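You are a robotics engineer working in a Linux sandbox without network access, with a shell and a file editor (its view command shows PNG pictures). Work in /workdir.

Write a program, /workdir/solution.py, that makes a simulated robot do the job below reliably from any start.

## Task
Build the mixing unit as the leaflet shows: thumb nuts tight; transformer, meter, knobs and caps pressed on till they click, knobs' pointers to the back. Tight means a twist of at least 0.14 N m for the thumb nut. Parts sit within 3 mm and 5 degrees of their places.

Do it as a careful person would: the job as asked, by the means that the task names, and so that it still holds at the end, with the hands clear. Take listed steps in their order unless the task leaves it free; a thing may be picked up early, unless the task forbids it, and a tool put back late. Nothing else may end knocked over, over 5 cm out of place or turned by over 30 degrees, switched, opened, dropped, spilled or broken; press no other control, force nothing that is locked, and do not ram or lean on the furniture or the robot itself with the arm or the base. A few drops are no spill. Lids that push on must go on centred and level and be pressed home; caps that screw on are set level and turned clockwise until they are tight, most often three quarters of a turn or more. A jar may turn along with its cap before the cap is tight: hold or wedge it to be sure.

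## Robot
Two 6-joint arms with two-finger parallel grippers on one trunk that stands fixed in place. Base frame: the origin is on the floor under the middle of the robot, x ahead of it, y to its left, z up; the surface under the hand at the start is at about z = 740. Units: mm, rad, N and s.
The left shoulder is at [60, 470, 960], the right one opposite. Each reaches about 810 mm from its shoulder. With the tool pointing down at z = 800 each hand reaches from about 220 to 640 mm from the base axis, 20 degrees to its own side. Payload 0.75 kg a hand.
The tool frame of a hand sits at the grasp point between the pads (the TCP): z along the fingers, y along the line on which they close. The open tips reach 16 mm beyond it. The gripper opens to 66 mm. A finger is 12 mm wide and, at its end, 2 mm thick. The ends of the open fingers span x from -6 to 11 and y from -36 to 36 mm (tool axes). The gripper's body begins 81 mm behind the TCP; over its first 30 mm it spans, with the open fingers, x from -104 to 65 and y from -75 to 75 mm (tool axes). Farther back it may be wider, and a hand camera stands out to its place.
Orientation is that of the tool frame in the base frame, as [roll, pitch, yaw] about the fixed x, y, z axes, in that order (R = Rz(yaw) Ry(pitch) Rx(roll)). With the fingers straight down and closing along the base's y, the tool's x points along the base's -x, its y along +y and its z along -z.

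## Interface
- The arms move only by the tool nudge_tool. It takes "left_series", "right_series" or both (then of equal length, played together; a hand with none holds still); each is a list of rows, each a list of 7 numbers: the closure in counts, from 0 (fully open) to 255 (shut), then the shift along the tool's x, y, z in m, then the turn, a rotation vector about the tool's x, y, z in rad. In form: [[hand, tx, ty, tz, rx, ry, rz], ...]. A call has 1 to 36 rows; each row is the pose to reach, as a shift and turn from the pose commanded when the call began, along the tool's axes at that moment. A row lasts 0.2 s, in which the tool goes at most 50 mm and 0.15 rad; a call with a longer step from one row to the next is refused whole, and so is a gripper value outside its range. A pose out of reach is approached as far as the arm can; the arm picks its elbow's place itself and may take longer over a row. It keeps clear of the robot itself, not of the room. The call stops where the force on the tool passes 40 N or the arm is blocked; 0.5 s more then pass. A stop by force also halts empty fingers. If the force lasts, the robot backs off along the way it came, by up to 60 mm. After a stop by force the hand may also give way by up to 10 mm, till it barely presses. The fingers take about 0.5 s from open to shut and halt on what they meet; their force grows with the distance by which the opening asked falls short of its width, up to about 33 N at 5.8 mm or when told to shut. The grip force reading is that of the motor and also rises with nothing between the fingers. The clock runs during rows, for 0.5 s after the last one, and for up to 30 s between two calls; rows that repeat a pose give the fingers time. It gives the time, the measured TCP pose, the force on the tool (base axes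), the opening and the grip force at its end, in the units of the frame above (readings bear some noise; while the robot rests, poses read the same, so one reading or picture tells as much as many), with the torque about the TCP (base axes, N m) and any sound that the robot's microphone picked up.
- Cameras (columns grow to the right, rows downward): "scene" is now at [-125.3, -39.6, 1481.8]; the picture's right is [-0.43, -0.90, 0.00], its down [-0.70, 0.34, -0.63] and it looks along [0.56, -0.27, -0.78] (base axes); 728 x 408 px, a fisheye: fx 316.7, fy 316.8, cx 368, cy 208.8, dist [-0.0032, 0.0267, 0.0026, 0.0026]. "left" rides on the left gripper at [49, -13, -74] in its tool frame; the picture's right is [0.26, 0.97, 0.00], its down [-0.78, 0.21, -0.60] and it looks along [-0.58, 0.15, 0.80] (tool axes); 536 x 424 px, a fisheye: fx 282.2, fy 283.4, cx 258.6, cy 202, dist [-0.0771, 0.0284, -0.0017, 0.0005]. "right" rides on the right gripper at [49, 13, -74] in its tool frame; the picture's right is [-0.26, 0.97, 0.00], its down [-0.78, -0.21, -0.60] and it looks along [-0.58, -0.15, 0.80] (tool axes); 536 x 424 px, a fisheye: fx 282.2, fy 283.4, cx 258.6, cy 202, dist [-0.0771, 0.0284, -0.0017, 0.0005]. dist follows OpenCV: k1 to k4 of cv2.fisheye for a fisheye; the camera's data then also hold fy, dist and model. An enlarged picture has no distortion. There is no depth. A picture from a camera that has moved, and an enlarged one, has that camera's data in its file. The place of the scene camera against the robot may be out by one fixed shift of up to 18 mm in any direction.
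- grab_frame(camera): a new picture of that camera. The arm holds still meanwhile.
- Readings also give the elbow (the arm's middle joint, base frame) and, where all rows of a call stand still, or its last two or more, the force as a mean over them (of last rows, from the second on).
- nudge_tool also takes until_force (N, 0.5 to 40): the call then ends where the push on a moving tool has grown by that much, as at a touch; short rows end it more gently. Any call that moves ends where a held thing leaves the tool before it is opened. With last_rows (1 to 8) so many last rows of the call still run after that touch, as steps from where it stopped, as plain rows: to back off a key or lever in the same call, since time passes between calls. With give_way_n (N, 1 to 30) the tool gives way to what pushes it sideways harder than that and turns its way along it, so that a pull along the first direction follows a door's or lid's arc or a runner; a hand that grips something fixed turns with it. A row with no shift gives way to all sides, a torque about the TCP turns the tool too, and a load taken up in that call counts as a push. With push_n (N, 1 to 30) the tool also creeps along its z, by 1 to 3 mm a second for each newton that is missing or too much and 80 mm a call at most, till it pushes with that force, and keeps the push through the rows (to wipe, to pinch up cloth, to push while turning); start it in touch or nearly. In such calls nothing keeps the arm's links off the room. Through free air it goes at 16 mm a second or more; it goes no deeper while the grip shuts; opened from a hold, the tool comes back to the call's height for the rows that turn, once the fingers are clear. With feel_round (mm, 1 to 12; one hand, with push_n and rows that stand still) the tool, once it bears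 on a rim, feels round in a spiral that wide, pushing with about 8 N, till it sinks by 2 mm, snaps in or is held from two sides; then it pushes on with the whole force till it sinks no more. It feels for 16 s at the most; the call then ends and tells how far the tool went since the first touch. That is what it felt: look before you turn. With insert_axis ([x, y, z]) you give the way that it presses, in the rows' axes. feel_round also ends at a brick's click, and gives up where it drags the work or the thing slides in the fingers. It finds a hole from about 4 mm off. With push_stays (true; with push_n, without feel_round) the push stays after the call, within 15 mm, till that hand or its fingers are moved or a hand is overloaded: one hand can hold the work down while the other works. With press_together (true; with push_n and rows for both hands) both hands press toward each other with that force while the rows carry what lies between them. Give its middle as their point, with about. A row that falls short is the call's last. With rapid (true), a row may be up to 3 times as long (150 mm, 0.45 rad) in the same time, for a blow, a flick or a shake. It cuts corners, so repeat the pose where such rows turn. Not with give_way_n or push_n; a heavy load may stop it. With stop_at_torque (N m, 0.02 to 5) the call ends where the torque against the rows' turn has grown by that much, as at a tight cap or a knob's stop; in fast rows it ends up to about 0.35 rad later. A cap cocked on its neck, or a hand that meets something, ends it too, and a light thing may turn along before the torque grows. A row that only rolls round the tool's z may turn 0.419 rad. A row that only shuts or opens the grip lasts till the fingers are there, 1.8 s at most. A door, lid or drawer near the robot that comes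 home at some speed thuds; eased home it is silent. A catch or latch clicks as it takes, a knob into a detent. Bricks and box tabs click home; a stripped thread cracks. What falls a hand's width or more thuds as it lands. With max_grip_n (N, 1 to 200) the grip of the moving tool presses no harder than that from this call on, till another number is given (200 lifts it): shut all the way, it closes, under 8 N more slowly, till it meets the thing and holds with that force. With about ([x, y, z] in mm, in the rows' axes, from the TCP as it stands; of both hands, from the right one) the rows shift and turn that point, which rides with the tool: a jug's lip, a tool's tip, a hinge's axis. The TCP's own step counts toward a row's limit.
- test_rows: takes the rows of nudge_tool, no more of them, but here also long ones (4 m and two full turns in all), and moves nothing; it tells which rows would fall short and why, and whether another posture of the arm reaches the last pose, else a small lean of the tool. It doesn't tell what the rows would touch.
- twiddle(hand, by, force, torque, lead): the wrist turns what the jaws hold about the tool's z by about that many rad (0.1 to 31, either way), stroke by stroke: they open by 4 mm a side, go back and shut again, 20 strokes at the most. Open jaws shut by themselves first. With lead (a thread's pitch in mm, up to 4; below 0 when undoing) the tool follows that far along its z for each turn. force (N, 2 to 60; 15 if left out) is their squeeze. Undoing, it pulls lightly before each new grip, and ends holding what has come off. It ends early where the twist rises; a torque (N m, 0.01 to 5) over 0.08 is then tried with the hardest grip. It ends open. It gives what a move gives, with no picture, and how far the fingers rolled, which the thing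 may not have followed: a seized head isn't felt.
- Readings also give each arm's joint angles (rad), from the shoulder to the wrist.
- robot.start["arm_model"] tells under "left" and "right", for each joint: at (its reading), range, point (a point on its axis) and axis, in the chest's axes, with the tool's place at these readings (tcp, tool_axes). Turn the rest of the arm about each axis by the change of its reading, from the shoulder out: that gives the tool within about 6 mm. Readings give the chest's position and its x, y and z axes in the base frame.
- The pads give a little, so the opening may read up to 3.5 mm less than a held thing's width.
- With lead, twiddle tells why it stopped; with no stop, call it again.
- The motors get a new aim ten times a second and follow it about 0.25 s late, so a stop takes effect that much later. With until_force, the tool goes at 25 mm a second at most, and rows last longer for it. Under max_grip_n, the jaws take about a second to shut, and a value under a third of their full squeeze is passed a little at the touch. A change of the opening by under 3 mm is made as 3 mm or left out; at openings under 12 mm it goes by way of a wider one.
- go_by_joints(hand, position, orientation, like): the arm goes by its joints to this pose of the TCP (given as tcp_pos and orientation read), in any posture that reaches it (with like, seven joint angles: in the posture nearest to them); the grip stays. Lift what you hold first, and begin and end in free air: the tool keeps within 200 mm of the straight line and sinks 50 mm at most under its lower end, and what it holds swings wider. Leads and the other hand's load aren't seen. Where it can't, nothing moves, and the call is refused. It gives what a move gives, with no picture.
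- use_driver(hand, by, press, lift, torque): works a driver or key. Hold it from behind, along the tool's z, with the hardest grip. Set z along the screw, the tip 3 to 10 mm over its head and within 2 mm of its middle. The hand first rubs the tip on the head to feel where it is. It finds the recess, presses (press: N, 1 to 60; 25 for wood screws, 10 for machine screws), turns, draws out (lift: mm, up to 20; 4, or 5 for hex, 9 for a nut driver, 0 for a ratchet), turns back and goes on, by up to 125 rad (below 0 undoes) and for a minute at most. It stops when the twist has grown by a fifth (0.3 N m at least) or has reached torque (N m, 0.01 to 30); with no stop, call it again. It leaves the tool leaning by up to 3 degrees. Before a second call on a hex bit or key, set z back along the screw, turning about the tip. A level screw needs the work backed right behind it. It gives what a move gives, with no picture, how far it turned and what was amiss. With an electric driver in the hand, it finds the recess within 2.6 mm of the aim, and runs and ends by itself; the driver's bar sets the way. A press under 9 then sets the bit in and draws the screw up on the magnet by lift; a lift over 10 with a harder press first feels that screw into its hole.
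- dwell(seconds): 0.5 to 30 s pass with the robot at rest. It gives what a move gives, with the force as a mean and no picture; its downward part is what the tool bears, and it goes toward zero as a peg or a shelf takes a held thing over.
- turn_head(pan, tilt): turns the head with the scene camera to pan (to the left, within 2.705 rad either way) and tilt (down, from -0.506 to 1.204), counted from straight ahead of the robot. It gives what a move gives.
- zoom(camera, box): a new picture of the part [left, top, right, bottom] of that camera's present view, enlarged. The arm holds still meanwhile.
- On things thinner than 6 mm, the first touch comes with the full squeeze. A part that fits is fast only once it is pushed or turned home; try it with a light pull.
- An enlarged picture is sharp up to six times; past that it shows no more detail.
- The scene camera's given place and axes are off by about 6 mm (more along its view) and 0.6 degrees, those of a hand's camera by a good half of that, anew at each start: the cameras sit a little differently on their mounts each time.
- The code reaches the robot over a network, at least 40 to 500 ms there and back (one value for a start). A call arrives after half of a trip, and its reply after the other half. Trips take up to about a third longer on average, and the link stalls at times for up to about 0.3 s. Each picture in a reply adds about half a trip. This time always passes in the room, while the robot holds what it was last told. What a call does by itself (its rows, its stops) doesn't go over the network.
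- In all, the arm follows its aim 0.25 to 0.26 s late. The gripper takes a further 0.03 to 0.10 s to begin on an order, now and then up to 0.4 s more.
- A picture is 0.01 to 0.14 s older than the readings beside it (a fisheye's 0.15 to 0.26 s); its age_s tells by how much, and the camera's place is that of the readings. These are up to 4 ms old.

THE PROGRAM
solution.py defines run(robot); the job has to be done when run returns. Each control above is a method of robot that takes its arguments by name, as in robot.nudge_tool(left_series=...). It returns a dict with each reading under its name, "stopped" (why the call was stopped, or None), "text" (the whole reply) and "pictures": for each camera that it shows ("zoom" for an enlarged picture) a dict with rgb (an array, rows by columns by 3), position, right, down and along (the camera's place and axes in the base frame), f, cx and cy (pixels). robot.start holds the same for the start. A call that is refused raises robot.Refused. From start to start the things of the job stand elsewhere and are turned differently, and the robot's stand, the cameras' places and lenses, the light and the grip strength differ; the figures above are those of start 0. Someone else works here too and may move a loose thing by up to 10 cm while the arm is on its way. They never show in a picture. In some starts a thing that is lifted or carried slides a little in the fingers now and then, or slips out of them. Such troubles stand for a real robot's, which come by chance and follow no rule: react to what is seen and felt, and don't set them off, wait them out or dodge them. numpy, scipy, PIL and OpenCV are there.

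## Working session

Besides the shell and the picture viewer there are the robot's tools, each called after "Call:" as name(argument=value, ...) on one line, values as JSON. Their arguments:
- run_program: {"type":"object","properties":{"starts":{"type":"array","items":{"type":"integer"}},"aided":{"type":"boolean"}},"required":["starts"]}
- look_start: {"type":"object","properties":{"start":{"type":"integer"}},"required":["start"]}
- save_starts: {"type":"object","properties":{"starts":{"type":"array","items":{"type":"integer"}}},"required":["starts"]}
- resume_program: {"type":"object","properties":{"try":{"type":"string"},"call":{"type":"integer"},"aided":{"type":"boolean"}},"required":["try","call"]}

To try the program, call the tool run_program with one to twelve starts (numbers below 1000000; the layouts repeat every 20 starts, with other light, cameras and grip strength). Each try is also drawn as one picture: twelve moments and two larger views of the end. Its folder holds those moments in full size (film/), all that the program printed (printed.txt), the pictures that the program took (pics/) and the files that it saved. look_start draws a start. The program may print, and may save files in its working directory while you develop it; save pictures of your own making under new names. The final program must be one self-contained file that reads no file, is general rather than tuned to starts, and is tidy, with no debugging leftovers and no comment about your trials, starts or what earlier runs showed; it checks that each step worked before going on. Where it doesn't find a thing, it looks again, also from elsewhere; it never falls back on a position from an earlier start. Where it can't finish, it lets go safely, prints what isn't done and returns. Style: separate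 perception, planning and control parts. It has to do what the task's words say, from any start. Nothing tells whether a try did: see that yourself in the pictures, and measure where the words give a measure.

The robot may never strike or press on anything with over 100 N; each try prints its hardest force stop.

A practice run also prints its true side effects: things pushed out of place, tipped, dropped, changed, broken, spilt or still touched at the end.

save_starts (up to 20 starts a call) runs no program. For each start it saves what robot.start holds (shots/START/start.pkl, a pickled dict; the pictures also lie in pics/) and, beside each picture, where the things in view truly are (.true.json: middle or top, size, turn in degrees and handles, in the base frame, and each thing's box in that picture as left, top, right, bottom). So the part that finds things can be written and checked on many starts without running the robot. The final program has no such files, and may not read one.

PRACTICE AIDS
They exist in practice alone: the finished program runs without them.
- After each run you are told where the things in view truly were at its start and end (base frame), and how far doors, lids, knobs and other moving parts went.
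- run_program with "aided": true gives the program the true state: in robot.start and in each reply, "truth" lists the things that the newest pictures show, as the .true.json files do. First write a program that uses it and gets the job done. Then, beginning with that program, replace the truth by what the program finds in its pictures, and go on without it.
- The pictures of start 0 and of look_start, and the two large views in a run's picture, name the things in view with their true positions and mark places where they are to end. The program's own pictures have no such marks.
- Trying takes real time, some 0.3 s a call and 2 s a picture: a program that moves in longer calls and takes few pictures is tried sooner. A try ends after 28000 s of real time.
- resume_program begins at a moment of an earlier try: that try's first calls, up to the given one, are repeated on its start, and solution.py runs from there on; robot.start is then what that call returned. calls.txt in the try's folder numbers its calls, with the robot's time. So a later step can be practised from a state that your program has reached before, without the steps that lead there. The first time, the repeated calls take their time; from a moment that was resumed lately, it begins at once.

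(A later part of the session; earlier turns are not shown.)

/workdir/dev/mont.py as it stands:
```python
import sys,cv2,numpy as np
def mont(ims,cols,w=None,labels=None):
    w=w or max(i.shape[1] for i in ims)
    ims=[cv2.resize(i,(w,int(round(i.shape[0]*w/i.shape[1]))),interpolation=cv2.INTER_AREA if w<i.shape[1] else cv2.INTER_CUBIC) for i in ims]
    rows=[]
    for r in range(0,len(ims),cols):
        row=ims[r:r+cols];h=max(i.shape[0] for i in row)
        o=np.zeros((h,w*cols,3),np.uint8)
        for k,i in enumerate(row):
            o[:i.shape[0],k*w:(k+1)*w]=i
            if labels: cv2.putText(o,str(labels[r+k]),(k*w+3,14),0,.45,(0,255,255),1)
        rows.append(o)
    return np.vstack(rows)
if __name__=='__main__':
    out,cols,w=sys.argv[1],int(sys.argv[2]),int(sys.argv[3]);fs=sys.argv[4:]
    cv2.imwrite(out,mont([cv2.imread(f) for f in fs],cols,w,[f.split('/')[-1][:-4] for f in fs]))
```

```bash
cd /workdir; cat src/p_job.py
```

```text
# =====================================================================================
# The job, step by step
# =====================================================================================

BOARD_PLACE, PANEL_PLACE = pose(p=(0, 0, BOARD_LEVEL)), pose(p=(0, 0, PANEL_LEVEL))
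UPRIGHT_REACH = 573.0
FARTHEST_FORWARD, FARTHEST_RIGHT = 70.0, 70.0
TRIES = 6


class Job:
    def __init__(self, bench):
        self.bench, self.case, self.hand = bench, bench.case, bench.right
        self.troubled = False
        self.slid = np.zeros(3)
        self.mounted = {}
        self.clicked = set()

    def steps(self):
        """What is to be done, in the leaflet's order."""
        def fitting(step, seats):
            return [(seat.name, partial(step, seat)) for seat in seats]

        return ([(f"calibration of the {hand.name} hand", hand.calibrate) for hand in self.bench.hands]
                + [("board", self.seat_board)] + fitting(self.press_on, BOARD_SEATS)
                + [("panel", self.seat_panel)] + fitting(self.screw_on, NUT_SEATS)
                + fitting(self.press_on, KNOB_SEATS + CAP_SEATS) + [("return of the unit to its place", self.push_case_back)])

    def attempt(self, step):
        """Tries a step a few times; gives whether it got done."""
        for _ in range(TRIES):
            try:
                if self.troubled:
                    self.bench.recover()
                    self.troubled = False
                step()
                return True
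            except (Trouble, self.bench.robot.Refused, np.linalg.LinAlgError) as trouble:
                print(f"Trouble: {trouble}.")
                log('TROUBLE', trouble)
                self.troubled = True
        return False

    def carry_out(self):
        """Takes the steps till one fails, and then the hands clear; gives the names of those that are not done."""
        steps = self.steps()
        while steps and self.attempt(steps[0][1]):
            steps.pop(0)
        self.attempt(self.bench.clear_hands)
        return [name for name, _ in steps]

    def stud_reach(self, T):
        """How far the right arm has to reach for the farthest stud of the case."""
        return np.linalg.norm((apply(T, np.c_[STUDS, np.zeros(4)]) - self.hand.arm.shoulder)[:, :2], axis=1).max()

    def slide_case(self, goal, way):
        """Has either hand slide the case along one of its axes."""
        case, start, around = self.case, self.case.T, self.bench.obstacles()
        for hand in self.bench.hands[::-1]:
            for P in shoving_poses(case, way):
                if (can_reach_in(hand.arm, start @ P, FULL_OPENING, around)
                        and can_reach_in(hand.arm, goal @ P, FULL_OPENING, around[:2])):
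                    hand.shove(case, goal, way, P)
                    self.slid += (inv(start) @ case.T)[:3, 3]
                    return
        raise Trouble("the case is out of reach")

    def draw_case_near(self, way=-EX, limit=FARTHEST_FORWARD):
        """Slides the case till the upright right hand reaches all of its studs, but not off the mat."""
        mat = self.bench.mat
        for _ in range(3):
            square = pose(mat[:3, :3], self.case.T[:3, 3])
            for needed in range(0, 200, 2):
                goal = square @ pose(p=way * needed)
                place = (inv(mat) @ goal)[:3, 3]
                if way @ place > limit or (place[0] < 22 and self.stud_reach(goal) < UPRIGHT_REACH):
                    break
            log('case needs', needed, way)
            if needed < 14:
                return
            self.slide_case(goal, way)

    def push_case_back(self):
        for axis in (EY, EX):
            if -axis @ self.slid > 15:
                self.slide_case(self.case.T @ pose(p=-axis * self.slid), axis)
        if self.slid.min() < -30:
            raise Trouble("the unit did not slide back")

    def plan_move(self, hand, fixture, grips, start, goal):
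        around = self.bench.obstacles(fixture)
        return next(carries(hand.arm, start, grips, seat_goals(goal, 2 * np.pi),
                            around + [(fixture.shape, start)], around + [(fixture.shape, goal)]), None)

    def bring_near(self, fixture, grips, plan_from, cost):
        """Has the board or the panel set down where the right hand takes it at less than this cost, if that can be done."""
        bench, options = self.bench, []
        square = pose(bench.mat[:3, :3], (fixture.home if fixture.askew else fixture.T)[:3, 3])
        for shift in grid(np.arange(-75, 46, 15), np.arange(-165, 106, 15), [0]):
            T = square @ pose(p=shift)
            on_mat = Ground(bench.mat).beyond_edges(T[:3, 3]).max() < -45
            if on_mat and distance_to(bench.obstacles(fixture)[:1] + bench.things(fixture), footprint(fixture, T) + EZ * 5) > 8:
                plan = plan_from(T)
                options += [(plan.cost + norm(shift) / 200, T)] if plan and plan.cost < cost else []
        moves = []
        for later, T in sorted(options, key=lambda option: option[0]):
            plans = filter(None, (self.plan_move(hand, fixture, grips(False), fixture.T, T) for hand in bench.hands))
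            moves += [(later + 0.5 * plan.cost, plan) for plan in plans]
            if len(moves) > 8:
                break
        if moves:
            plan = min(moves, key=lambda move: move[0])[1]
            log('near', plan.hand, plan.goal[:2, 3] - fixture.T[:2, 3], plan.grip.G[:3, 3], angle_between(plan.grip.G[:3, 2], -EZ) / DEG)
            self.move(fixture, plan)

    def move(self, thing, plan):
        hand, on_top = getattr(self.bench, plan.hand), isinstance(thing, Fixture) and thing.askew
        hand.take(thing, plan.grip)
        if on_top:
            hand.carry_to(plan.goal)
        hand.put_down(plan.goal)

    def lower_into_case(self, fixture, grips, place, entry, clearance):
        """Seats the board or the panel, which meets its pegs or studs entry mm over its place."""
        def plan_from(T):
            return self.plan_move(hand, fixture, grips(True), T, self.case.T @ place)

        hand = self.hand
        self.draw_case_near()
        plan = plan_from(fixture.T)
        if not plan or plan.cost > (3.0 if fixture.askew else 1.7):
            self.bring_near(fixture, grips, plan_from, plan.cost - 0.3 if plan else np.inf)
            plan = plan_from(fixture.T)
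        if not plan:
            raise Trouble(f"the {fixture.name} is out of reach")
        log('grip', plan.cost, angle_between(plan.grip.G[:3, 2], -EZ) / DEG)
        hand.take(fixture, plan.grip)
        hand.carry_to(plan.goal)
        hand.sight(self.case, hand.check_hold()[0])
        hand.enter_fixture(place, entry, clearance)
        hand.let_go()
        self.bench.fixtures.remove(fixture)
        self.case.shape.add(fixture.shape, place[:3, 3])
        self.case.shape.drop_covered_edges()

    def seat_board(self):
        self.lower_into_case(self.bench.board, board_grips, BOARD_PLACE, PEG_TOP - BOARD_LEVEL, 4.5)

    def seat_panel(self):
        self.lower_into_case(self.bench.panel, panel_grips, PANEL_PLACE, STUD_TOP - PANEL_LEVEL + 0.7, 9.5)

    def plan_fit(self, part, seat, leans):
        if part.tilt > STEEP:
            return None
        goals = seat_goals(self.case.T @ seat.place, part.kind.period)
        grips = part_grips(part, leans)
        return next(carries(self.hand.arm, part.T, grips, goals, self.bench.obstacles(), self.bench.obstacles(part)), None)

    def relays(self, part, T):
        """The ways for either hand to take a part that lies at T and leave it on a free spot, the best first."""
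        bench, moved = self.bench, Part(part.kind, part.colour, T)
        spots = free_spots(self.hand.arm, bench.mat, bench.things(part), moved.centre)
        around = bench.obstacles(part)
        for grips in (usual_grips, slanting_grips):
            yield from heapq.merge(*(carries(hand.arm, T, grips(moved), resting_goals(part.kind, spots),
                                             around + [(part.shape, T)], around)
                                     for hand in bench.hands), key=lambda plan: plan.cost)

    def cost_to_stand(self, part, T):
        """What it costs to set a part upright from a pose. Less counts where there are several ways."""
        costs = [plan.cost for plan in islice(self.relays(part, T), 40) if stands(plan.goal)]
        return costs[0] + 3 / len(costs) ** 0.5 if costs else 20.0

    def plan_relay(self, part):
        """A move that leaves a part upright, or else the one after which it is best set upright."""
        plans = []
        for plan in islice(self.relays(part, part.T), 400):
            if stands(plan.goal):
                return plan
            if len(plans) < 14 and all(gap(plan.goal, other.goal)[1] > 0.6 or gap(plan.goal, other.goal)[0] > 50 for other in plans):
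                plans.append(plan)
        if not plans:
            raise Trouble(f"the {part.name} is out of reach")
        return min(plans, key=lambda plan: plan.cost + self.cost_to_stand(part, plan.goal) + np.random.uniform(0, 0.3))

    def make_ready(self, seat):
        """Has a part laid anew till the right hand can take it for its seat; gives the part and the plan for that."""
        for moves in range(7):
            part = self.bench.find(seat)
            plan = self.plan_fit(part, seat, UPRIGHT_LEANS[:None if moves else 3])
            if plan:
                return part, plan
            if self.bench.inspect_neighbours(part):
                continue
            plan = self.plan_relay(part)
            log('relay', part.name, plan.hand, round(plan.cost, 2), [round(angle_between((T @ plan.grip.G)[:3, 2], -EZ) / DEG) for T in (part.T, plan.goal)], plan.goal[:3, 3], plan.goal[2, 2])
            self.move(part, plan)
        raise Trouble(f"the {seat.name} does not come to stand within reach")

    def set_on(self, seat):
        """Fetches a part for a seat that has none yet, and sets it on."""
        hand = self.hand
        if seat in self.mounted:
            self.mounted[seat].T = self.case.T @ seat.place
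            return
        part, plan = self.make_ready(seat)
        log('fit', part.name, round(plan.cost, 2), round(angle_between(plan.grip.G[:3, 2], -EZ) / DEG))
        hand.take(part, plan.grip)
        clicks = hand.arm.clicks
        hand.enter_part(seat, inv(self.case.T) @ plan.goal)
        self.mounted[seat] = part
        if hand.arm.clicks > clicks:
            self.clicked.add(seat)
        hand.let_go()

    def look_at_seat(self, seat, expected=np.inf):
        """The pose of the part on a seat against its place. That it stands higher than expected has to show from all sides.

        One that has not clicked and can't be seen there is lost.
        """
        bench, hand, part = self.bench, self.hand, self.mounted[seat]
        middle = apply(self.case.T @ seat.place, part.kind.middle)
        views = (plan_view(hand.arm, hand.camera.mount, middle, bench.obstacles(), [], side) for side in (-EX, EY, -EY))
        here, offsets = hand.arm.tool, []
        for T in chain([here] * (norm(here[:3, 3] - middle) < 90), (T for T in views if T is not None)):
            if T is not here:
                hand.travel(T)
                hand.arm.open_to(50)
            offset = hand.look_at_mounted(part, seat)
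            offsets += [] if offset is None else [offset]
            if offsets and offsets[-1][2, 3] < expected:
                break
        if offsets or seat in self.clicked:
            return min(offsets, key=lambda offset: offset[2, 3], default=np.eye(4))
        bench.parts.remove(self.mounted.pop(seat))
        bench.lost_at = middle
        raise Trouble(f"the {part.name} has not stayed on its seat")

    def correct_pointer(self, seat, offset):
        """Turns a knob that sits on its shaft with this offset, if its pointer is not well to the back."""
        hand, knob = self.hand, self.mounted[seat]
        for _ in range(2):
            plan = abs(rotvec(offset)[2]) > 3 * DEG and self.plan_fit(knob, seat, UPRIGHT_LEANS)
            if plan:
                hand.grasp(knob, plan.grip)
                try:
                    hand.turn_pointer(hand.sight(self.case) @ seat.place)
                finally:
                    hand.let_go()
                offset = self.look_at_seat(seat)
        if abs(rotvec(offset)[2]) > 5 * DEG:
            raise Trouble(f"the {seat.name} does not point to the back")

    def join(self, seat):
        part = self.mounted[seat]
        self.bench.parts.remove(part)
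        self.bench.open_seats.remove(seat)
        self.case.shape.add(part.shape, seat.place[:3, 3])

    def press_on(self, seat):
        self.draw_case_near()
        self.set_on(seat)
        if seat not in self.clicked and self.hand.press_top(self.mounted[seat], self.look_at_seat(seat)[2, 3]):
            self.clicked.add(seat)
        limit = min(seat.entry - 1, 2.5) if seat in self.clicked else 0.6
        offset = self.look_at_seat(seat, limit)
        if offset[2, 3] > limit:
            self.clicked.discard(seat)
            raise Trouble(f"the {seat.name} has not gone home")
        if seat in KNOB_SEATS:
            self.correct_pointer(seat, offset)
        self.join(seat)

    def screw_on(self, seat):
        self.draw_case_near()
        self.draw_case_near(-EY, FARTHEST_RIGHT)
        free = 0.0 if seat in self.mounted else NUT_FREE_RUN
        self.set_on(seat)
        self.look_at_seat(seat)
        self.hand.screw_down(self.mounted[seat], free)
        if self.look_at_seat(seat, 2.5)[2, 3] > 2.5:
            raise Trouble("the thumb nut has seized before it is down")
        self.join(seat)


def run(robot):
    bench = Bench(robot)
    try:
        bench.survey()
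    except Trouble as trouble:
        print(f"Nothing is done: {trouble}.")
        return
    left = Counter(Job(bench).carry_out())
    if left:
        print("Not done:", ", ".join(f"{name} ({count} times)" if count > 1 else name for name, count in left.items()))
    else:
        print("The mixing unit is built.")
```

```bash
cd /workdir; cat src/j_parts.py
```

```text
# =====================================================================================
# Perception: finding the small parts, and telling what they are and how they lie
# =====================================================================================

HUES = {"red": (-70, 12), "orange": (12, 30), "yellow": (30, 74), "green": (74, 180), "blue": (180, 290)}
STEEP = 50 * DEG


class Part:
    """A small part as last seen. Its margins tell how sure it is which end is its top, and where it points."""

    inspected = False

    def __init__(self, kind, colour, T, score=0.0, merit=0.0):
        self.kind, self.colour, self.T, self.score, self.merit = kind, colour, T, score, merit
        self.shape = kind.shape
        self.end_margin = self.spin_margin = 0.0

    @property
    def centre(self):
        return apply(self.T, self.kind.middle)

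    @property
    def tilt(self):
        return angle_between(self.T[:3, 2], EZ)

    @property
    def period(self):
        """The turn about its axis that makes no odds, 0 for any. Where a part on its side points makes none."""
        if self.tilt > STEEP:
            return 0 if self.kind.is_round else np.pi
        return self.kind.period

    @property
    def is_sure(self):
        return self.score > 0.68 and self.merit > 45

    @property
    def top_margin(self):
        """How sure it is which end is its top; the meter has to show its dial for that."""
        return self.spin_margin / 2 if self.kind is METER else self.end_margin

    @property
    def name(self):
        return f"{self.colour} {self.kind.name}" if self.kind in (KNOB, CAP) else self.kind.name


class Ground:
    """Where loose parts may lie: the mat with its pose T, and the table round it. A part's level is sure within give."""

    area, give = TABLE_AREA, 0.7

    def __init__(self, T):
        self.T = T

    def room(self, points):
        """How far points lie inside the area."""
        local = apply(inv(self.T), points)[..., :2]
        return np.minimum(local - self.area[0], self.area[1] - local).min(-1)

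    def beyond_edges(self, points):
        return np.abs(apply(inv(self.T), points)[..., :2]) - np.array(MAT_SIZE) / 2

    def level(self, points):
        return np.where(self.beyond_edges(points).max(-1) < -2, MAT_TOP, TABLE_TOP)

    def is_printed(self, point):
        """Whether a point lies over the mat's label, whose edges may pass for those of a part."""
        return (np.abs(apply(inv(self.T), point)[:2] - MAT_LABEL[:2]) < np.array(MAT_LABEL[2:]) / 2 + 10).all()

    def tipping_axes(self, point):
        side = np.sign(apply(inv(self.T), point))
        return [np.cross(EZ, side[i] * self.T[:3, i]) for i, beyond in enumerate(self.beyond_edges(point)) if -6 < beyond < 22]

    def spots_in(self, picture, cell=2.0):
        """Places at which something stands out from both the row and the column that it lies in."""
        xs, ys = np.arange(-270, 230, cell), np.arange(-540, 600, cell)
        plan = apply(self.T, grid(xs, ys, [6])).reshape(len(ys), len(xs), 3)
        pixels = picture.project(plan)
        view = picture.sample(pixels, picture.even)
        usual = (np.median([np.roll(view, 5 * k, axis) for k in range(-5, 6)], 0) for axis in (0, 1))
        oddness = np.minimum(*(np.linalg.norm(view - colour, axis=2) for colour in usual))
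        oddness = cv2.GaussianBlur(np.clip(oddness - 12, 0, 50) * picture.inside(pixels), (0, 0), 6 / cell)
        points = peaks_of(oddness, 7, plan)
        return points[(self.room(points) > 0) & picture.sees(points + EZ * 6)]


class Deck(Ground):
    """The board or the panel in the case, with its slots and labels. A part that has fallen on it may lean any way."""

    area, give = ((-92.0, -132.0), (92.0, 132.0)), 4.0

    def __init__(self, T, size, patches):
        super().__init__(T)
        self.size, self.patches = size, patches

    def level(self, points):
        return self.T[2, 3]

    def tipping_axes(self, point):
        return [rz(towards) @ EX for towards in np.arange(6) * np.pi / 3]

    def spots_in(self, picture, cell=1.5):
        """Places that are much darker than the deck or of another tint, though nothing is known to be there."""
        xs, ys = (np.arange(3 - side / 2, side / 2 - 3, cell) for side in self.size)
        local, eye = grid(xs, ys, [0]), picture.camera[:3, 3]
        plan = apply(self.T, local)
        to_eye = (eye - plan) / (eye - plan)[:, 2:]
        bare = picture.sees(plan + 1.5 * to_eye)
        for x, y, length, width in self.patches:
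            bare &= (np.abs(local[:, :2] - (x, y)) > (length / 2 + 1.5, width / 2 + 1.5)).any(1)
        if bare.sum() < 300:
            return []
        view = picture.sample(picture.project(plan))
        light = view.sum(1)
        tints = view / (light[:, None] + 30)
        odd = (np.linalg.norm(tints - np.median(tints[bare], 0), axis=1) > 0.12) | (light < 0.35 * np.median(light[bare]))
        odd, bare = (cv2.GaussianBlur(np.float32(cells).reshape(len(ys), -1), (0, 0), 5 / cell) for cells in (odd & bare, bare))
        return peaks_of(odd / (bare + 0.2), 0.42, (plan + 8 * to_eye).reshape(len(ys), -1, 3))


def peaks_of(values, least, points):
    """The points of a plan at which its values peak, the highest first."""
    peaks = (values == cv2.dilate(values, np.ones((9, 9)))) & (values > least)
    return points[peaks][np.argsort(-values[peaks])]


def settled(kind, T, eye, ground):
    """The pose, slid along the line of sight, at which a part rests on the ground."""
    ray = unit(eye - apply(T, kind.middle))
    for _ in range(2):
        skin = apply(T, kind.skin)
        T = shifted(T, ray * (ground.level(skin) - skin[:, 2]).max() / ray[2])
    return T


def resting_turns(kind, ground, point):
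    """The turns in which a part may rest at a point: level, or slanting from what it leans on."""
    level = [rz(yaw) @ R for R in kind.resting_turns()
             for yaw in np.arange(0, np.pi, 12 * DEG)[:1 if kind.is_round and abs(R[2, 2]) > 0.5 else None]]
    return level + [rot(axis * slant * DEG) @ R for axis in ground.tipping_axes(point) for slant in (18, 38) for R in level]


def colour_at(picture, kind, T):
    """The name of the colour that a part shows on its upper side."""
    top = np.r_[apply(T, kind.middle)[:2], apply(T, kind.skin)[:, 2].max() - 1]
    spots = top + grid(*[np.linspace(-5, 5, 7)] * 2, [0])
    rgb = np.median(picture.sample(picture.project(spots)), 0)
    hue = cv2.cvtColor(rgb[None, None], cv2.COLOR_RGB2HSV)[0, 0, 0]
    name = next(name for name, (low, high) in HUES.items() if (hue - low) % 360 < high - low)
    richness = np.ptp(rgb) / (rgb.max() + 1)
    if richness < 0.28:
        return "black" if rgb.max() < 190 else "yellow"
    return "black" if richness < 0.52 and rgb.max() < 150 and name not in ("green", "blue") else name


def mark_evidence(shape, poses, picture):
    """For each pose, how many of the shape's marks show, less those that should show and do not."""
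    light, dark, facing = (np.array([shape.marks[:, i] @ T[:3, :3].T + T[:3, 3] * (i < 2) for T in poses])
                           for i in range(3))
    squareness = np.clip(5 * (unit(picture.camera[:3, 3] - light) * facing).sum(2) - 0.7, 0, 1)
    squareness *= picture.sees(light.reshape(-1, 3)).reshape(squareness.shape)
    light, dark = (picture.sample(picture.project(spots)).min(2) for spots in (light, dark))
    contrast = (light - dark) / (light + dark + 20)
    return 3 * (squareness * (np.clip(contrast / 0.1 - 1, -1, 1) + 0.2 * contrast)).sum(1)


def evidence(shape, T, picture):
    """The length in mm of the shape's edges that a picture shows, less a share of those that it lacks."""
    outline = Outline(shape, T, picture)
    if not len(outline.index):
        return 0.0
    outline.find_edges(3)
    found = outline.misfit(T, 3.0)[1]
    worth = (1 - CHANCE) * found * np.maximum(outline.weights, 1) - CHANCE * (1 - found) * outline.weights
    return worth @ outline.lengths + mark_evidence(shape, [T], picture)[0]


def possible_tops(kind, T, picture):
    """For each face that may be the top: the spin that suits the marks best, and by what margin."""
    ends = []
    for turns in kind.turns:
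        merits = mark_evidence(kind.shape, T @ turns, picture)
        best = turns[merits.argmax()]
        others = turns[:, :3, 0] @ best[:3, 0] < 0.85
        ends.append((T @ best, merits.max() - merits[others].max(initial=-99)))
    return ends


def rough_poses(kind, view, point, ground, reach):
    """The poses near a point at which the plain body of a part lies best on edges."""
    steps = np.linspace(-reach, reach, 23) * view.scale
    shifts = grid(steps, steps)
    found = []
    for R in resting_turns(kind, ground, point):
        T = settled(kind, pose(R, point - R @ kind.middle), view.camera[:3, 3], ground)
        outline = Outline(kind.plain, T, view)
        if len(outline.index) > 10:
            scores = outline.shift_scores(shifts)
            aside = turn_onto(view.rays(view.centre), view.rays(view.centre + shifts[scores.argmax()]))
            found.append((scores.max(), turned(T, aside, view.camera[:3, 3])))
    return [T for _, T in sorted(found, key=lambda item: -item[0])[:12] if colour_at(view, kind, T) in kind.colours]


def refined(kind, T, view, ground, shape):
    T = settled(kind, T, view.camera[:3, 3], ground)
    lean = 0.004 if abs(T[2, 2]) > 0.9995 else 0.1
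    return fit_edges(shape, T, [view], [3, 3, ground.give, lean, lean, 0.2], (6, 4, 3), apply(T, kind.middle))


def as_part(kind, T, view, ground):
    """The part whose plain body lies at T, the right way round."""
    parts = []
    for start, spin_margin in possible_tops(kind, T, view):
        fit = refined(kind, start, view, ground, kind.shape)
        parts.append(Part(kind, colour_at(view, kind, fit.T), fit.T, fit.score, evidence(kind.shape, fit.T, view)))
        parts[-1].spin_margin = spin_margin
        parts[-1].merit -= 12 * (fit.T[2, 2] < -0.6) + 15 * ground.is_printed(parts[-1].centre)
    other, part = sorted(parts, key=lambda part: part.merit)[-2:]
    part.end_margin = part.merit - other.merit
    return part


def recognise(picture, point, ground, kinds, expected=None):
    """The part of one of these kinds that lies near a point, or None. In doubt it is of the expected kind."""
    view = Cutout(picture, point, 92, 3.0)
    bodies = []
    for kind in kinds:
        for T in distinct(rough_poses(kind, view, point, ground, 0.5 * kind.size.max() - 1), 4, 4, 0.45):
            T = refined(kind, T, view, ground, kind.plain).T
            bodies.append((evidence(kind.plain, T, view) + 12 * (kind is expected), kind, T))
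    bodies.sort(key=lambda body: -body[0])
    parts = []
    for kind in kinds:
        keep, spare = (3, 55) if kind is METER else (2, 25)
        poses = [T for merit, other, T in bodies if other is kind and merit > bodies[0][0] - spare]
        parts += [as_part(kind, T, view, ground) for T in distinct(poses, keep, 2, 0.2)]
    return max((part for part in parts if part.colour in part.kind.colours and ground.room(part.centre) > 5),
               key=lambda part: part.merit + 12 * (part.kind is expected), default=None)


def nearest_turn(period, T, like):
    """Of the poses in which a part looks as it does at T, the one that is turned most like another."""
    if not period:
        return pose(turn_onto(like[:3, 2], T[:3, 2]) @ like[:3, :3], T[:3, 3])
    return min((T @ pose(rz(spin)) for spin in np.arange(0, 6.28, period)), key=lambda P: gap(P, like)[1])


def track(kind, T, picture, sigma, reach):
    """The fit of a part that is within reach mm of a pose, with the same end up."""
    middle = apply(T, kind.middle)
    view = Cutout(picture, middle, 2 * reach + 1.6 * kind.size.max(), 4.5)
    rolls = (0.0,) if kind.is_round else (0.0, 0.2, -0.2)
    found = locate(kind.plain, T, [view], sigma, reach * view.scale, rolls, middle).T
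    if kind.period == 2 * np.pi:
        turns = found @ kind.turns[0]
        merits = mark_evidence(kind.shape, turns, view)
        found = turns[merits.argmax()] if merits.max() > max(merits[0] + 3, 8) else found
    prior = pose(found[:3, :3], middle - found[:3, :3] @ kind.middle)
    return fit_edges(kind.shape, found, [view], sigma, (6, 4, 3), middle, prior)


def fit_gripped(part, hold, picture):
    """The fit of a small part in the tool's frame, where it may have slid between the fingers."""
    def fit_from(T):
        return track(part.kind, T, picture, [2, 0.5, 0.8, 0.02, 0.04, 0.1], 4)

    fit = fit_from(hold)
    if fit.score < 0.85:
        others = (fit_from(shifted(hold, slip)) for slip in grid([-3, 0, 3], [0], [-4, -2, 2, 4, 6.5, 9]))
        other = fit_from(max(others, key=lambda fit: fit.score - 0.01 * gap(fit.T, hold)[0]).T)
        log('    regrip', round(fit.score, 2), round(other.score, 2), (other.T - fit.T)[:3, 3])
        fit = other if other.score > max(fit.score + 0.06, 0.7) else fit
    fit.T = nearest_turn(part.period, fit.T, hold)
    return fit


def fit_seat(shape, T, picture, point):
    """The fit of the edges round a seat, which has a little play in the unit at T."""
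    fits = [fit_edges(shape, shifted(T, start), [picture], [0.7, 0.7, 0.15, 1e-4, 1e-4, 1e-4], (5, 4, 3), point, T)
            for start in grid([-0.9, 0, 0.9], [-0.9, 0, 0.9], [0])]
    return max(fits, key=lambda fit: fit.score - 0.03 * gap(fit.T, T)[0] ** 2)
```

```bash
cd /workdir; cat src/c_things.py
```

```text
# =====================================================================================
# The kit, the hand and the workplace. In a thing's own frame x points to the back,
# y to the left and z up, from the middle of its underside.
# =====================================================================================

TABLE_TOP = 740.0
MAT_TOP = 748.0
MAT_SIZE, MAT_LABEL = (339.0, 878.5), (-161.4, 398.0, 12.8, 69.5)
TABLE_AREA = ((-215.0, -482.0), (160.0, 512.0))
CHANNELS, CHANNEL_PITCH = {"red": 80.0, "yellow": 44.0, "green": 8.0, "blue": -28.0}, 36.0
GAIN_X = 22.0
MASTER_AT = (-40.0, -74.0)
METER_AT = (28.0, -74.0)
TRANSFORMER_AT = (58.0, 26.0)
FADER_X = -38.0
TANG_X = dict(zip(CHANNELS, (-46.1, -30.1, -52.1, -36.1)))
STUDS = [(77.0, 117.0), (-77.0, -117.0), (77.0, -117.0), (-77.0, 117.0)]
PEGS = [(66.0, 97.0), (66.0, -97.0), (-66.0, 97.0)]
POTS = [(GAIN_X, y) for y in CHANNELS.values()] + [MASTER_AT]
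PANEL_PATCHES = [(*METER_AT, 26.5, 34.5)] + [patch for y in CHANNELS.values() for patch in (
    (-40, y, 51.8, 4.6), (50.4, y - 0.27, 14, 28), (-75.75, y - 0.27, 8.3, 28))]
BOARD_LEVEL, PEG_TOP, PANEL_LEVEL, STUD_TOP = 11.3, 17.0, 43.0, 55.0
CASE_RIM, BOARD_THICKNESS, PANEL_THICKNESS = 42.3, 1.6, 2.5
SHAFT_TOP, TANG_TOP = 46.5, 47.5
HANDLE_Y, BAR_LEVEL = 117.0, 32.5
NUT_LEAD, NUT_FREE_RUN = 0.8 / (2 * np.pi), 31.0


def mat_shape():
    s = Shape(8.0)
    s.box(0, 0, TABLE_TOP - MAT_TOP, 0, *MAT_SIZE, edges="tb")
    return s


def case_shape(step=2.5):
    s = Shape(step)
    a, b, wall, top, floor = 89.7, 129.6, 2.3, CASE_RIM, 5.6
    s.box(0, 0, 0, floor, 2 * a, 2 * b, edges="")
    for j in (1, -1):
        s.box(0, j * (b - wall / 2), 0, top, 2 * a, wall, edges="")
        s.box(j * (a - wall / 2), 0, 0, top, wall, 2 * b, edges="")
        for i in (1, -1):
            s.line((i * a, j * b, 3), (i * a, j * b, top))
            s.cylinder(i * 66, j * 97, floor, BOARD_LEVEL, 11.7, edges="tb")
    for x, y in STUDS:
        s.cylinder(x, y, floor, PANEL_LEVEL, 10.3, edges="ts")
        s.cylinder(x, y, PANEL_LEVEL, STUD_TOP - 1, 4.9, edges="ts")
        s.circle(x, y, STUD_TOP, 3.0)
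    for x, y in PEGS:
        s.cylinder(x, y, BOARD_LEVEL, PEG_TOP - 1, 5.9, edges="s")
        s.circle(x, y, PEG_TOP, 5.0)
    s.rectangle(0, 0, top, 2 * a, 2 * b)
    s.rectangle(0, 0, top, 2 * (a - wall), 2 * (b - wall))
    s.rectangle(0, 0, floor, 2 * (a - wall), 2 * (b - wall), weight=0.3)
    s.rectangle(0, 0, 3.3, 2 * a, 2 * b, weight=0.3)
    s.loop([(-a - 0.3, y, z) for y, z in ((60, 16.1), (-60, 16.1), (-60, 31), (60, 31))], facing=-EX)
    return s


def board_shape(step=2.5):
    s = Shape(step)
    z = BOARD_THICKNESS
    s.box(0, 0, 0, z, 150, 210, edges="t")
    for x, y in PEGS:
        s.circle(x, y, z, 7.2, facing=EZ)
    for x, y in POTS:
        s.box(x, y, z, 16.6, 15.7, 15.7)
        s.cylinder(x, y, 16.6, 34.9, 8.1)
        s.cylinder(x, y, 34.9, SHAFT_TOP - 1, 5.7)
        s.circle(x, y, SHAFT_TOP, 3.7)
    for colour, y in CHANNELS.items():
        s.box(FADER_X, y, z, 18.6, 59.7, 11.7)
        s.box(TANG_X[colour], y, 18.6, 38.7, 11.9, 2.1, edges="ts")
        s.box(TANG_X[colour], y, 38.7, TANG_TOP - 1.5, 5.7, 2.1, edges="sb")
        s.rectangle(TANG_X[colour], y, TANG_TOP, 4.0, 2.0)
        s.cylinder(4, y - 12, z, 11, 5.5)
    s.cylinder(*TRANSFORMER_AT, z, 8.4, 28.8, edges="tb")
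    s.circle(*TRANSFORMER_AT, 8.4, 22.6)
    x, y = METER_AT
    a, b, wall, slit = 15.3, 19.3, 2.8, 5.1
    for j in (1, -1):
        s.box(x, y + j * (b - wall / 2), z, 9.1, 2 * a, wall, edges="")
        for i in (1, -1):
            s.box(x + i * (a - wall / 2), y + j * (b + slit) / 2, z, 9.1, wall, b - slit, edges="")
        for level in (z, 9.1):
            s.loop([(x + u, y + j * v, level) for u, v in (
                (a, slit), (a, b), (-a, b), (-a, slit), (wall - a, slit), (wall - a, b - wall),
                (a - wall, b - wall), (a - wall, slit))])
    return s


def panel_shape():
    s = Shape(2.5)
    z = PANEL_THICKNESS
    s.box(0, 0, 0, z, 180, 260, edges="t")
    for x, y in STUDS:
        s.circle(x, y, z, 5.9, facing=EZ)
    for x, y in POTS:
        s.circle(x, y, z, 10.2, facing=EZ)
    for x, y, length, width in PANEL_PATCHES:
        s.rectangle(x, y, z, length, width, facing=EZ)
    for y in (HANDLE_Y, -HANDLE_Y):
        s.box(0, y, BAR_LEVEL - 4, BAR_LEVEL + 4, 72, 8, edges="")
        for x in (32, -32):
            s.cylinder(x, y, z, BAR_LEVEL - 4, 8, edges="s")
    return s


def room_shape():
    """The table, the door jamb on its left and the leaning leaflet, in the frame of the mat."""
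    s = Shape(1.0)
    s.box(0, 0, -500, TABLE_TOP - MAT_TOP, 2000, 2000, edges="")
    s.box(0, 0, -500, 0, *MAT_SIZE, edges="")
    s.box(462, 618, -500, 1500, 1000, 160, edges="")
    for low in range(0, 280, 40):
        s.box(284 + 0.4 * low, 0, low, low + 40, 200, 440, edges="")
    return s


def stand_shape():
    s = Shape(1.0)
    s.box(-200, 0, 0, 835, 790, 1400, edges="")
    return s


MAT, CASE, BOARD, PANEL = mat_shape(), case_shape(), board_shape(), panel_shape()
ROOM, STAND = room_shape(), stand_shape()


class Kind:
    """A kind of small part.

    Its plain body, a box or a cylinder from the height low to the top, is what a search looks for. The whole
    shape then tells which way round the part is; a turn by period about its axis leaves it as it was.
    """

    def __init__(self, name, size, colours, period, add_details, is_round=True, low=0.0):
        self.name, self.colours, self.period, self.is_round, self.low = name, colours, period, is_round, low
        self.size = np.array(size, float)
        self.height = size[2]
        self.middle = np.array([0, 0, (low + self.height) / 2])
        self.plain, self.shape = Shape(1.5), Shape(0.8)
        if not period:
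            add_details(self.plain, size[0], self.height)
        elif is_round:
            self.plain.cylinder(0, 0, 0, self.height, size[0])
        else:
            self.plain.box(0, 0, 0, self.height, *size[:2])
        add_details(self.shape, size[0], self.height)
        spins = np.arange(0, period, 5 * DEG if is_round else np.pi) if period else [0]
        flips = np.arange(0, 360, 180 if is_round else 90) * DEG
        self.turns = np.array([[turned(np.eye(4), rx(flip) @ rz(spin), self.middle) for spin in spins] for flip in flips])
        self.skin = self.shape.edge_points(EX * 1e3)[::2]

    def resting_turns(self):
        """How the plain body may lie on a level top, up to a turn about the upright."""
        turns = [np.eye(3), rx(np.pi / 2)] + [ry(np.pi / 2)] * (not self.is_round)
        return turns + [R @ rx(np.pi) for R in turns] * (self.low > 0)


def nut_details(s, diameter, top):
    s.cylinder(0, 0, 3.9, top, diameter)
    s.cylinder(0, 0, 0, 3.9, 14.4)
    for z, facing in ((top, EZ), (0, -EZ)):
        s.circle(0, 0, z, 5.5, facing=facing)
        s.mark(grid([-4, 4], [-4, 0, 4], [z]), z * EZ, facing)


def transformer_details(s, diameter, top):
    s.cylinder(0, 0, 1.5, top - 1, diameter, edges="ts", weight=0.6)
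    s.circle(0, 0, 1.5, diameter, facing=EZ, weight=0.4)
    s.cylinder(0, 0, top - 1, top, diameter - 2, edges="t")
    s.cylinder(0, 0, 0, 1.5, diameter - 2.5, edges="")
    s.circle(0, 0, 0, diameter - 2.5, facing=-EZ)


def knob_details(s, diameter, top):
    r = diameter / 2
    s.cylinder(0, 0, 0, top - 1, diameter)
    s.cylinder(0, 0, top - 1, top, diameter - 2, edges="t", weight=0.7)
    s.circle(0, 0, 0, 6.7, facing=-EZ)
    s.rectangle((r - 1) / 2, 0, top + 0.3, r - 1, 2.2, facing=EZ, weight=2.0)
    pointer, stripe = grid(np.linspace(2, r - 2.5, 4), [0], [top]), grid([r], [0], np.linspace(5, 13, 3))
    for side in (1, -1):
        s.line((r + 0.2, side * 1.1, 2), (r + 0.2, side * 1.1, top - 2), facing=EX)
        s.mark(pointer, pointer + side * 2.5 * EY, EZ)
        s.mark(stripe, stripe @ rz(side * 3 / r), EX)


def cap_details(s, length, top):
    s.box(0, 0, 0, 9.8, length, 15, edges="sb")
    s.rectangle(0, 0, 9.8, length, 15, weight=0.6)
    s.box(0, 0, 9.8, top - 0.3, length - 0.3, 14.5, edges="ts")
    s.rectangle(0, 0, top + 0.2, 2.1, 13, facing=EZ, weight=2.0)
    s.rectangle(0, 0, 0, 7.2, 3.5, facing=-EZ, weight=0.5)
    stripe = grid([0], np.linspace(-5, 5, 4), [top])
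    for side in (1, -1):
        s.mark(stripe, stripe + side * 3 * EX, EZ)


def meter_details(s, depth, top):
    s.box(0, 0, 0.3, top - 0.4, depth, 31.4, edges="sb")
    s.rectangle(0, 0, top - 0.4, depth, 31.4, weight=0.5)
    s.rectangle(2, 0, top + 0.1, 16.6, 28.9, facing=EZ, weight=2.0)
    across = np.linspace(-12, 12, 12)
    s.mark(grid([8], across, [top]), grid([-9.2], across, [top]), EZ)


NUT = Kind("thumb nut", (21.55, 21.55, 13), ("orange", "yellow"), 0, nut_details, low=4)
TRANSFORMER = Kind("transformer", (21.85, 21.85, 24), ("orange", "yellow"), 0, transformer_details)
METER = Kind("meter", (23.4, 31.4, 33.8), ("black", "orange", "yellow"), 2 * np.pi, meter_details, is_round=False)
MASTER = Kind("master knob", (27.8, 27.8, 17), ("black",), 2 * np.pi, knob_details)
KNOB = Kind("gain knob", (19.85, 19.85, 17), tuple(CHANNELS), 2 * np.pi, knob_details)
CAP = Kind("fader cap", (21.6, 15, 15), tuple(CHANNELS), np.pi, cap_details, is_round=False)
KINDS = (NUT, TRANSFORMER, METER, MASTER, KNOB, CAP)


ON_BOARD, ON_PANEL = BOARD_LEVEL + BOARD_THICKNESS, PANEL_LEVEL + PANEL_THICKNESS


class Seat:
    """The place of a part on the unit. The part meets it entry mm higher up."""

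    def __init__(self, kind, colour, at, level, top):
        self.kind, self.colour = kind, colour
        self.place = pose(p=(*at, level))
        self.entry = top - level
        self.name = f"{colour} {kind.name}" if colour else kind.name

    def takes(self, part):
        return part.kind is self.kind and self.colour in (None, part.colour)

    def shape_on(self, unit_shape):
        """The unit's shape with only the edges round this seat, of the case or the board that bears it."""
        bearer = Shape(0.7)
        bearer.add(*((case_shape(0.7), (0, 0, 0)) if self.kind is NUT else (board_shape(0.7), (0, 0, BOARD_LEVEL))))
        away = np.abs(bearer.rows[:, :2] - self.place[:2, 3])
        bearer.rows[(away > self.kind.size[:2] / 2 + 4).any(1), 10] *= 0.2
        s = copy.copy(unit_shape)
        s.step = bearer.step
        s.rows = bearer.rows[(away < 45).all(1) & (bearer.rows[:, 2] > min(self.place[2, 3], ON_PANEL) + 0.3)]
        return s


BOARD_SEATS = [Seat(METER, None, METER_AT, ON_BOARD, BOARD_LEVEL + 9.1),
               Seat(TRANSFORMER, None, TRANSFORMER_AT, ON_BOARD, BOARD_LEVEL + 8.4)]
NUT_SEATS = [Seat(NUT, None, at, ON_PANEL, STUD_TOP) for at in STUDS]
KNOB_SEATS = [Seat(KNOB if colour else MASTER, colour, at, ON_PANEL + 2, BOARD_LEVEL + SHAFT_TOP)
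              for colour, at in zip([None, *CHANNELS], POTS[-1:] + POTS)]
CAP_SEATS = [Seat(CAP, colour, (TANG_X[colour], y), ON_PANEL + 3, BOARD_LEVEL + TANG_TOP)
             for colour, y in CHANNELS.items()]

TIP = 17.5
PAD = np.array([3.0, 0.0, TIP])
FULL_OPENING, TAPER = 66.0, 0.099


def finger_point(side, opening, x, z, outward=0.0):
    """A point on or behind the inner face of a finger, in the tool's frame."""
    return np.array([x - 0.75 + 0.0043 * z, side * (opening / 2 + 0.14 + TAPER * (16 - z) + 0.008 * x + outward), z])


def finger_blocks(side, opening):
    """The corners of two convex blocks that enclose a finger."""
    tip = [(9.1, TIP, 0), (-1, TIP, 0), (9.1, TIP, 1.6), (-1, TIP, 1.6)]
    waist = [(18.3, -30, 0), (-17.6, -30, 0), (18.3, -30, 18.4), (-17.6, -30, 12)]
    root = [(28, -46, 0), (28, -46, 18), (-25, -50, 0), (22, -81, 0), (22, -81, 18), (-25, -81, 0), (-25, -81, 18)]
    return [np.array([finger_point(side, opening, *c) for c in corners]) for corners in (tip + waist, waist + root)]


def fingers_shape(opening):
    s = Shape(1.0)
    for side in (1, -1):
        def at(*place):
            return finger_point(side, opening, *place)
        inward = -side * EY
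        s.line(at(9.09, 17.97), at(-1, 17.88), facing=inward)
        s.line(at(-1, 17.88), at(-24.5, -50), facing=inward)
        s.line(at(2.82, 0.1), at(-13.8, -48), facing=inward)
        s.line(at(2.82, 0.1), at(9.9, -36), facing=inward)
        s.line(at(9.09, 17.97), at(18.3, -30), facing=inward, weight=0.3)
        s.line(at(9.09, 17.97, 1.57), at(15.54, -15.6, 13.35), weight=0.5)
    return s


def hand_shape(opening):
    """What the hand hides from its own camera."""
    s = Shape(1.0)
    for side in (1, -1):
        for corners in finger_blocks(side, opening):
            s.block(corners)
    s.box(-45, 0, -130, -72, 130, 150, edges="")
    return s
```

```bash
cd /workdir; cat dev/lib.py; cat dev/tail.py
```

```text
import pickle,sys,os,time,json
sys.path.insert(0,"/workdir/dev")
import glob
for _f in sorted(glob.glob('/workdir/src/*.py')):
    exec(compile(open(_f).read(),_f,'exec'))
np.set_printoptions(precision=2,suppress=True,linewidth=170)
from mont import mont
def camof(p):
    R=np.c_[p['right'],p['down'],p['along']];u,_,v=np.linalg.svd(R);return pose(u@v,p['position'])
def overlay(p,items,scale=1,box=None):
    im=cv2.resize(np.ascontiguousarray(p.rgb[...,::-1]),None,fx=scale,fy=scale,interpolation=cv2.INTER_CUBIC)
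    for k,(shape,T) in enumerate(items):
        o=Outline(shape,T,p,3000)
        for u in (o.pixels+.5)*scale-.5: cv2.circle(im,(int(u[0]*16),int(u[1]*16)),10,[(255,0,255),(0,255,255),(255,255,0)][k%3],-1,cv2.LINE_AA,4)
    return im
def paramfit(build,par,free,obs,iters=6,reach=(6,4,3,3,3,3)):
    """obs: list of [T,[pictures]] ; joint fit of the shape's numbers and the poses"""
    par=dict(par)
    for it in range(iters):
        S=build(par);Ss=[build({**par,k:par[k]+1e-3}) for k in free];n=len(free)
        H=np.eye(n+6*len(obs))*1e-3;b=np.zeros(len(H));sc=[]
        for i,(T,pics) in enumerate(obs):
            for p in pics:
                o=Outline(S,T,p,3000)
                if not len(o.index): continue
                o.find_edges(reach[it]);e,w=o.misfit(T,max(1.6,reach[it]*.7));eye=apply(inv(T),p.camera[:3,3]);sc.append(w.mean())
                Jp=np.stack([((p.project(apply(T,s.edge_points(eye)[o.index]))-o.pixels)*o.normals).sum(1)*1e3 if len(s.rows)==len(S.rows) else 0*e for s in Ss],1)
                J=np.c_[Jp,o.jacobian(T,T[:3,3])];ix=np.r_[:n,n+6*i:n+6*i+6]
                H[np.ix_(ix,ix)]+=J.T@(J*w[:,None]);b[ix]+=J.T@(w*e)
        H[:n,:n]+=np.eye(n)*.5
        d=np.linalg.solve(H,b)
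        for k,v in zip(free,d): par[k]+=v
        for i,ob in enumerate(obs):
            s=d[n+6*i:n+6*i+6];ob[0]=shifted(turned(ob[0],rot(s[3:]),ob[0][:3,3]),s[:3])
    sg=np.sqrt(np.diag(np.linalg.inv(H)))[:n]*.5
    print(' '.join(f'{k}={par[k]:.2f}({s:.2f})' for k,s in zip(free,sg)));print('scores',np.array(sc))
    return par
def unplain(d): return Picture(d,d['camera'])

SC = np.array([1, 1, 1, 1e3, 1e3, 1e3])
def log(*a): print(*a)
def snap(*a): pass
class NoRobot:
    class Refused(Exception): pass
def load(path):
    d={k:v for k,v in globals().items() if isinstance(v,type) or k.isupper()}; d['ROBOT']=NoRobot()
    class U(pickle.Unpickler):
        def persistent_load(s,k): return d[k]
    return U(open('/workdir/runs/'+path,'rb')).load()[1]
def lean(T): return round(angle_between(T[:3,2],-EZ)/DEG)
def shot(hand, run, n):
    """the wide picture of call n (pics numbering) and the zoom after it, in the frame of the work"""
    from PIL import Image
    out=[]
    for k,name in ((n,hand.name),(n+1,'zoom')):
        f=f'/workdir/runs/{run}/pics/{k:03d}_{name}'
        if not os.path.exists(f+'.json'): continue
        d=json.load(open(f+'.json')); d['rgb']=np.asarray(Image.open(f+'.png').convert('RGB'))
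        if not out:
            hand.arm.read=given_pose(d)@inv(hand.camera.given_mount); hand.camera.correction=hand.arm.tool@hand.camera.mount@inv(given_pose(d)); hand.camera.blockers=[(hand_shape(20),hand.arm.tool,1.0)]
        out.append(hand.camera._picture(d))
    return out
class Replay:
    """hands out the pictures of a run in order"""
    Refused=NoRobot.Refused
    def __init__(s,run,first=1):
        from PIL import Image
        s.start=pickle.load(open('/workdir/shots/1/start.pkl','rb')); s.files=[f for f in sorted(glob.glob(f'/workdir/runs/{run}/pics/*.json'),key=lambda f:int(f.split('/')[-1].split('_')[0])) if int(f.split('/')[-1].split('_')[0])>=first and 'true' not in f]
    def next(s,name):
        from PIL import Image
        f=s.files.pop(0); assert f.endswith(name+'.json'),f
        d=json.load(open(f)); d['rgb']=np.asarray(Image.open(f[:-4]+'png').convert('RGB')); return {'pictures':{name:d}}
    def grab_frame(s,camera): return s.next(camera)
    def zoom(s,camera,box): return s.next('zoom')
_maps={}
def picno(run,call):
    if run not in _maps:
        calls=[int(l.split()[0]) for l in open(f'/workdir/runs/{run}/calls.txt') if l.split()[-1] in ('grab_frame','zoom')]
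        pics=sorted({int(f.split('/')[-1].split('_')[0]) for f in glob.glob(f'/workdir/runs/{run}/pics/*.png')}-{0})
        _maps[run]=dict(zip(calls[::-1],pics[::-1]))
    return _maps[run][call]
def close(hand,run,call,opening=45):
    """wide and zoom of the zoom call"""
    out=shot(hand,run,picno(run,call-1))
    for p in out: p.blockers=[(hand_shape(opening),hand.arm.tool,1.0)]
    return out
Arm.failed_grips=[]; Fixture.askew=False; Fixture.home=None
Bench.misses=[]
# ---- dev harness ----
import pickle, time, sys, os, io, traceback
np.set_printoptions(precision=2, suppress=True, linewidth=170)
_out = open('out.txt', 'w')
T0 = time.time()
def log(*a):
    import builtins
    builtins.print(f'[{RB.n if RB else 0} {time.time()-T0:.0f}s]', *a, file=_out, flush=True)
RB = None
class Rob:
    def __init__(s, r):
        s.r = r; s.start = r.start; s.Refused = r.Refused; s.n = 0; s.truth = {}; s.note(r.start); s.shots = []
    def note(s, reply):
        s.lasttruth = reply.get('truth') or getattr(s, 'lasttruth', [])
    def __getattr__(s, k):
        f = getattr(s.r, k)
        def call(**kw):
            r = f(**kw); s.n += 1; s.note(r)
            ex = [l for l in r['text'].split('\n') if not l.startswith(('left', 'right', 'chest', 'head', 't:', 'stops so', 'every row'))]
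            if ex and k not in ('grab_frame', 'zoom'): log('   >>', k, ' | '.join(ex)[:400])
            return r
        return call
def wrapped(robot):
    global RB
    RB = Rob(robot); return RB
def truth(name): return [t for t in RB.lasttruth if t['name'] == name]
def dump(name, obj): pickle.dump(obj, open(name, 'wb'))
def plain(p): return dict(rgb=p.rgb, f=p.f[0], fy=p.f[1], cx=p.centre[0], cy=p.centre[1], dist=p.dist, model='fisheye' if p.dist is not None else None, camera=p.camera.copy())
def overlay(p, items, name):
    im = np.ascontiguousarray(p.rgb[..., ::-1]).copy()
    for k, (shape, T) in enumerate(items):
        for u in Outline(shape, T, p, 3000).pixels: cv2.circle(im, (int(u[0]*16), int(u[1]*16)), 9, [(255,0,255),(0,255,255),(255,255,0)][k%3], -1, cv2.LINE_AA, 4)
    cv2.imwrite(name, im)
def _known():
    g = globals(); d = {k: v for k, v in g.items() if isinstance(v, type) and v.__module__ == Shape.__module__ or (k.isupper() and type(v).__name__ in ('Shape', 'Kind'))}
    d['ROBOT'] = RB; return d
def checkpoint(name, obj):
    ids = {id(v): k for k, v in _known().items()}
    class P(pickle.Pickler):
        def persistent_id(s, o): return ids.get(id(o))
    with open(name + '.ck', 'wb') as f: P(f).dump((RB.n, obj))
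    log('CHECKPOINT', name, 'call', RB.n)
def restore(path):
    d = _known()
    class U(pickle.Unpickler):
        def persistent_load(s, k): return d[k]
    RB.n, obj = U(open(path, 'rb')).load(); return obj
SC = np.array([1, 1, 1, 1e3, 1e3, 1e3])
def snap(p, items, tag):
    os.makedirs('ov', exist_ok=True); overlay(p, items, f'ov/{RB.n:04d}_{tag}.jpg')
def resumed(robot, name):
    import glob
    return restore(sorted(glob.glob(f'/workdir/runs/*_start{os.getcwd().split("start")[-1]}/{name}.ck'))[-1])
_restore = restore
def restore(path):
    job = _restore(path)
    seats = BOARD_SEATS + NUT_SEATS + KNOB_SEATS + CAP_SEATS
    same = lambda s: next(o for o in seats if o.name == s.name and np.allclose(o.place, s.place))
    job.bench.open_seats = [same(s) for s in job.bench.open_seats]
    job.mounted = {same(s): p for s, p in job.mounted.items()}
    job.clicked = {same(s) for s in job.clicked}
    return job
def run(robot):
    robot = wrapped(robot)
    bench = Bench(robot)
    try:
        bench.survey()
    except Trouble as trouble:
        print(f"Nothing is done: {trouble}.")
        return
    carry_out(Job(bench), 0)
def carry_out(job, first):
    steps = job.steps()
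    for k in range(first, len(steps)):
        log('STEP', k, steps[k][0])
        if not job.attempt(steps[k][1]):
            print(f"Not done: {steps[k][0]} and the {len(steps) - k - 1} steps after it.")
            break
        checkpoint(f's{k}', job)
    job.leave()
    log('END', k)
Job.leave = lambda self: self.attempt(self.bench.clear_hands)
```

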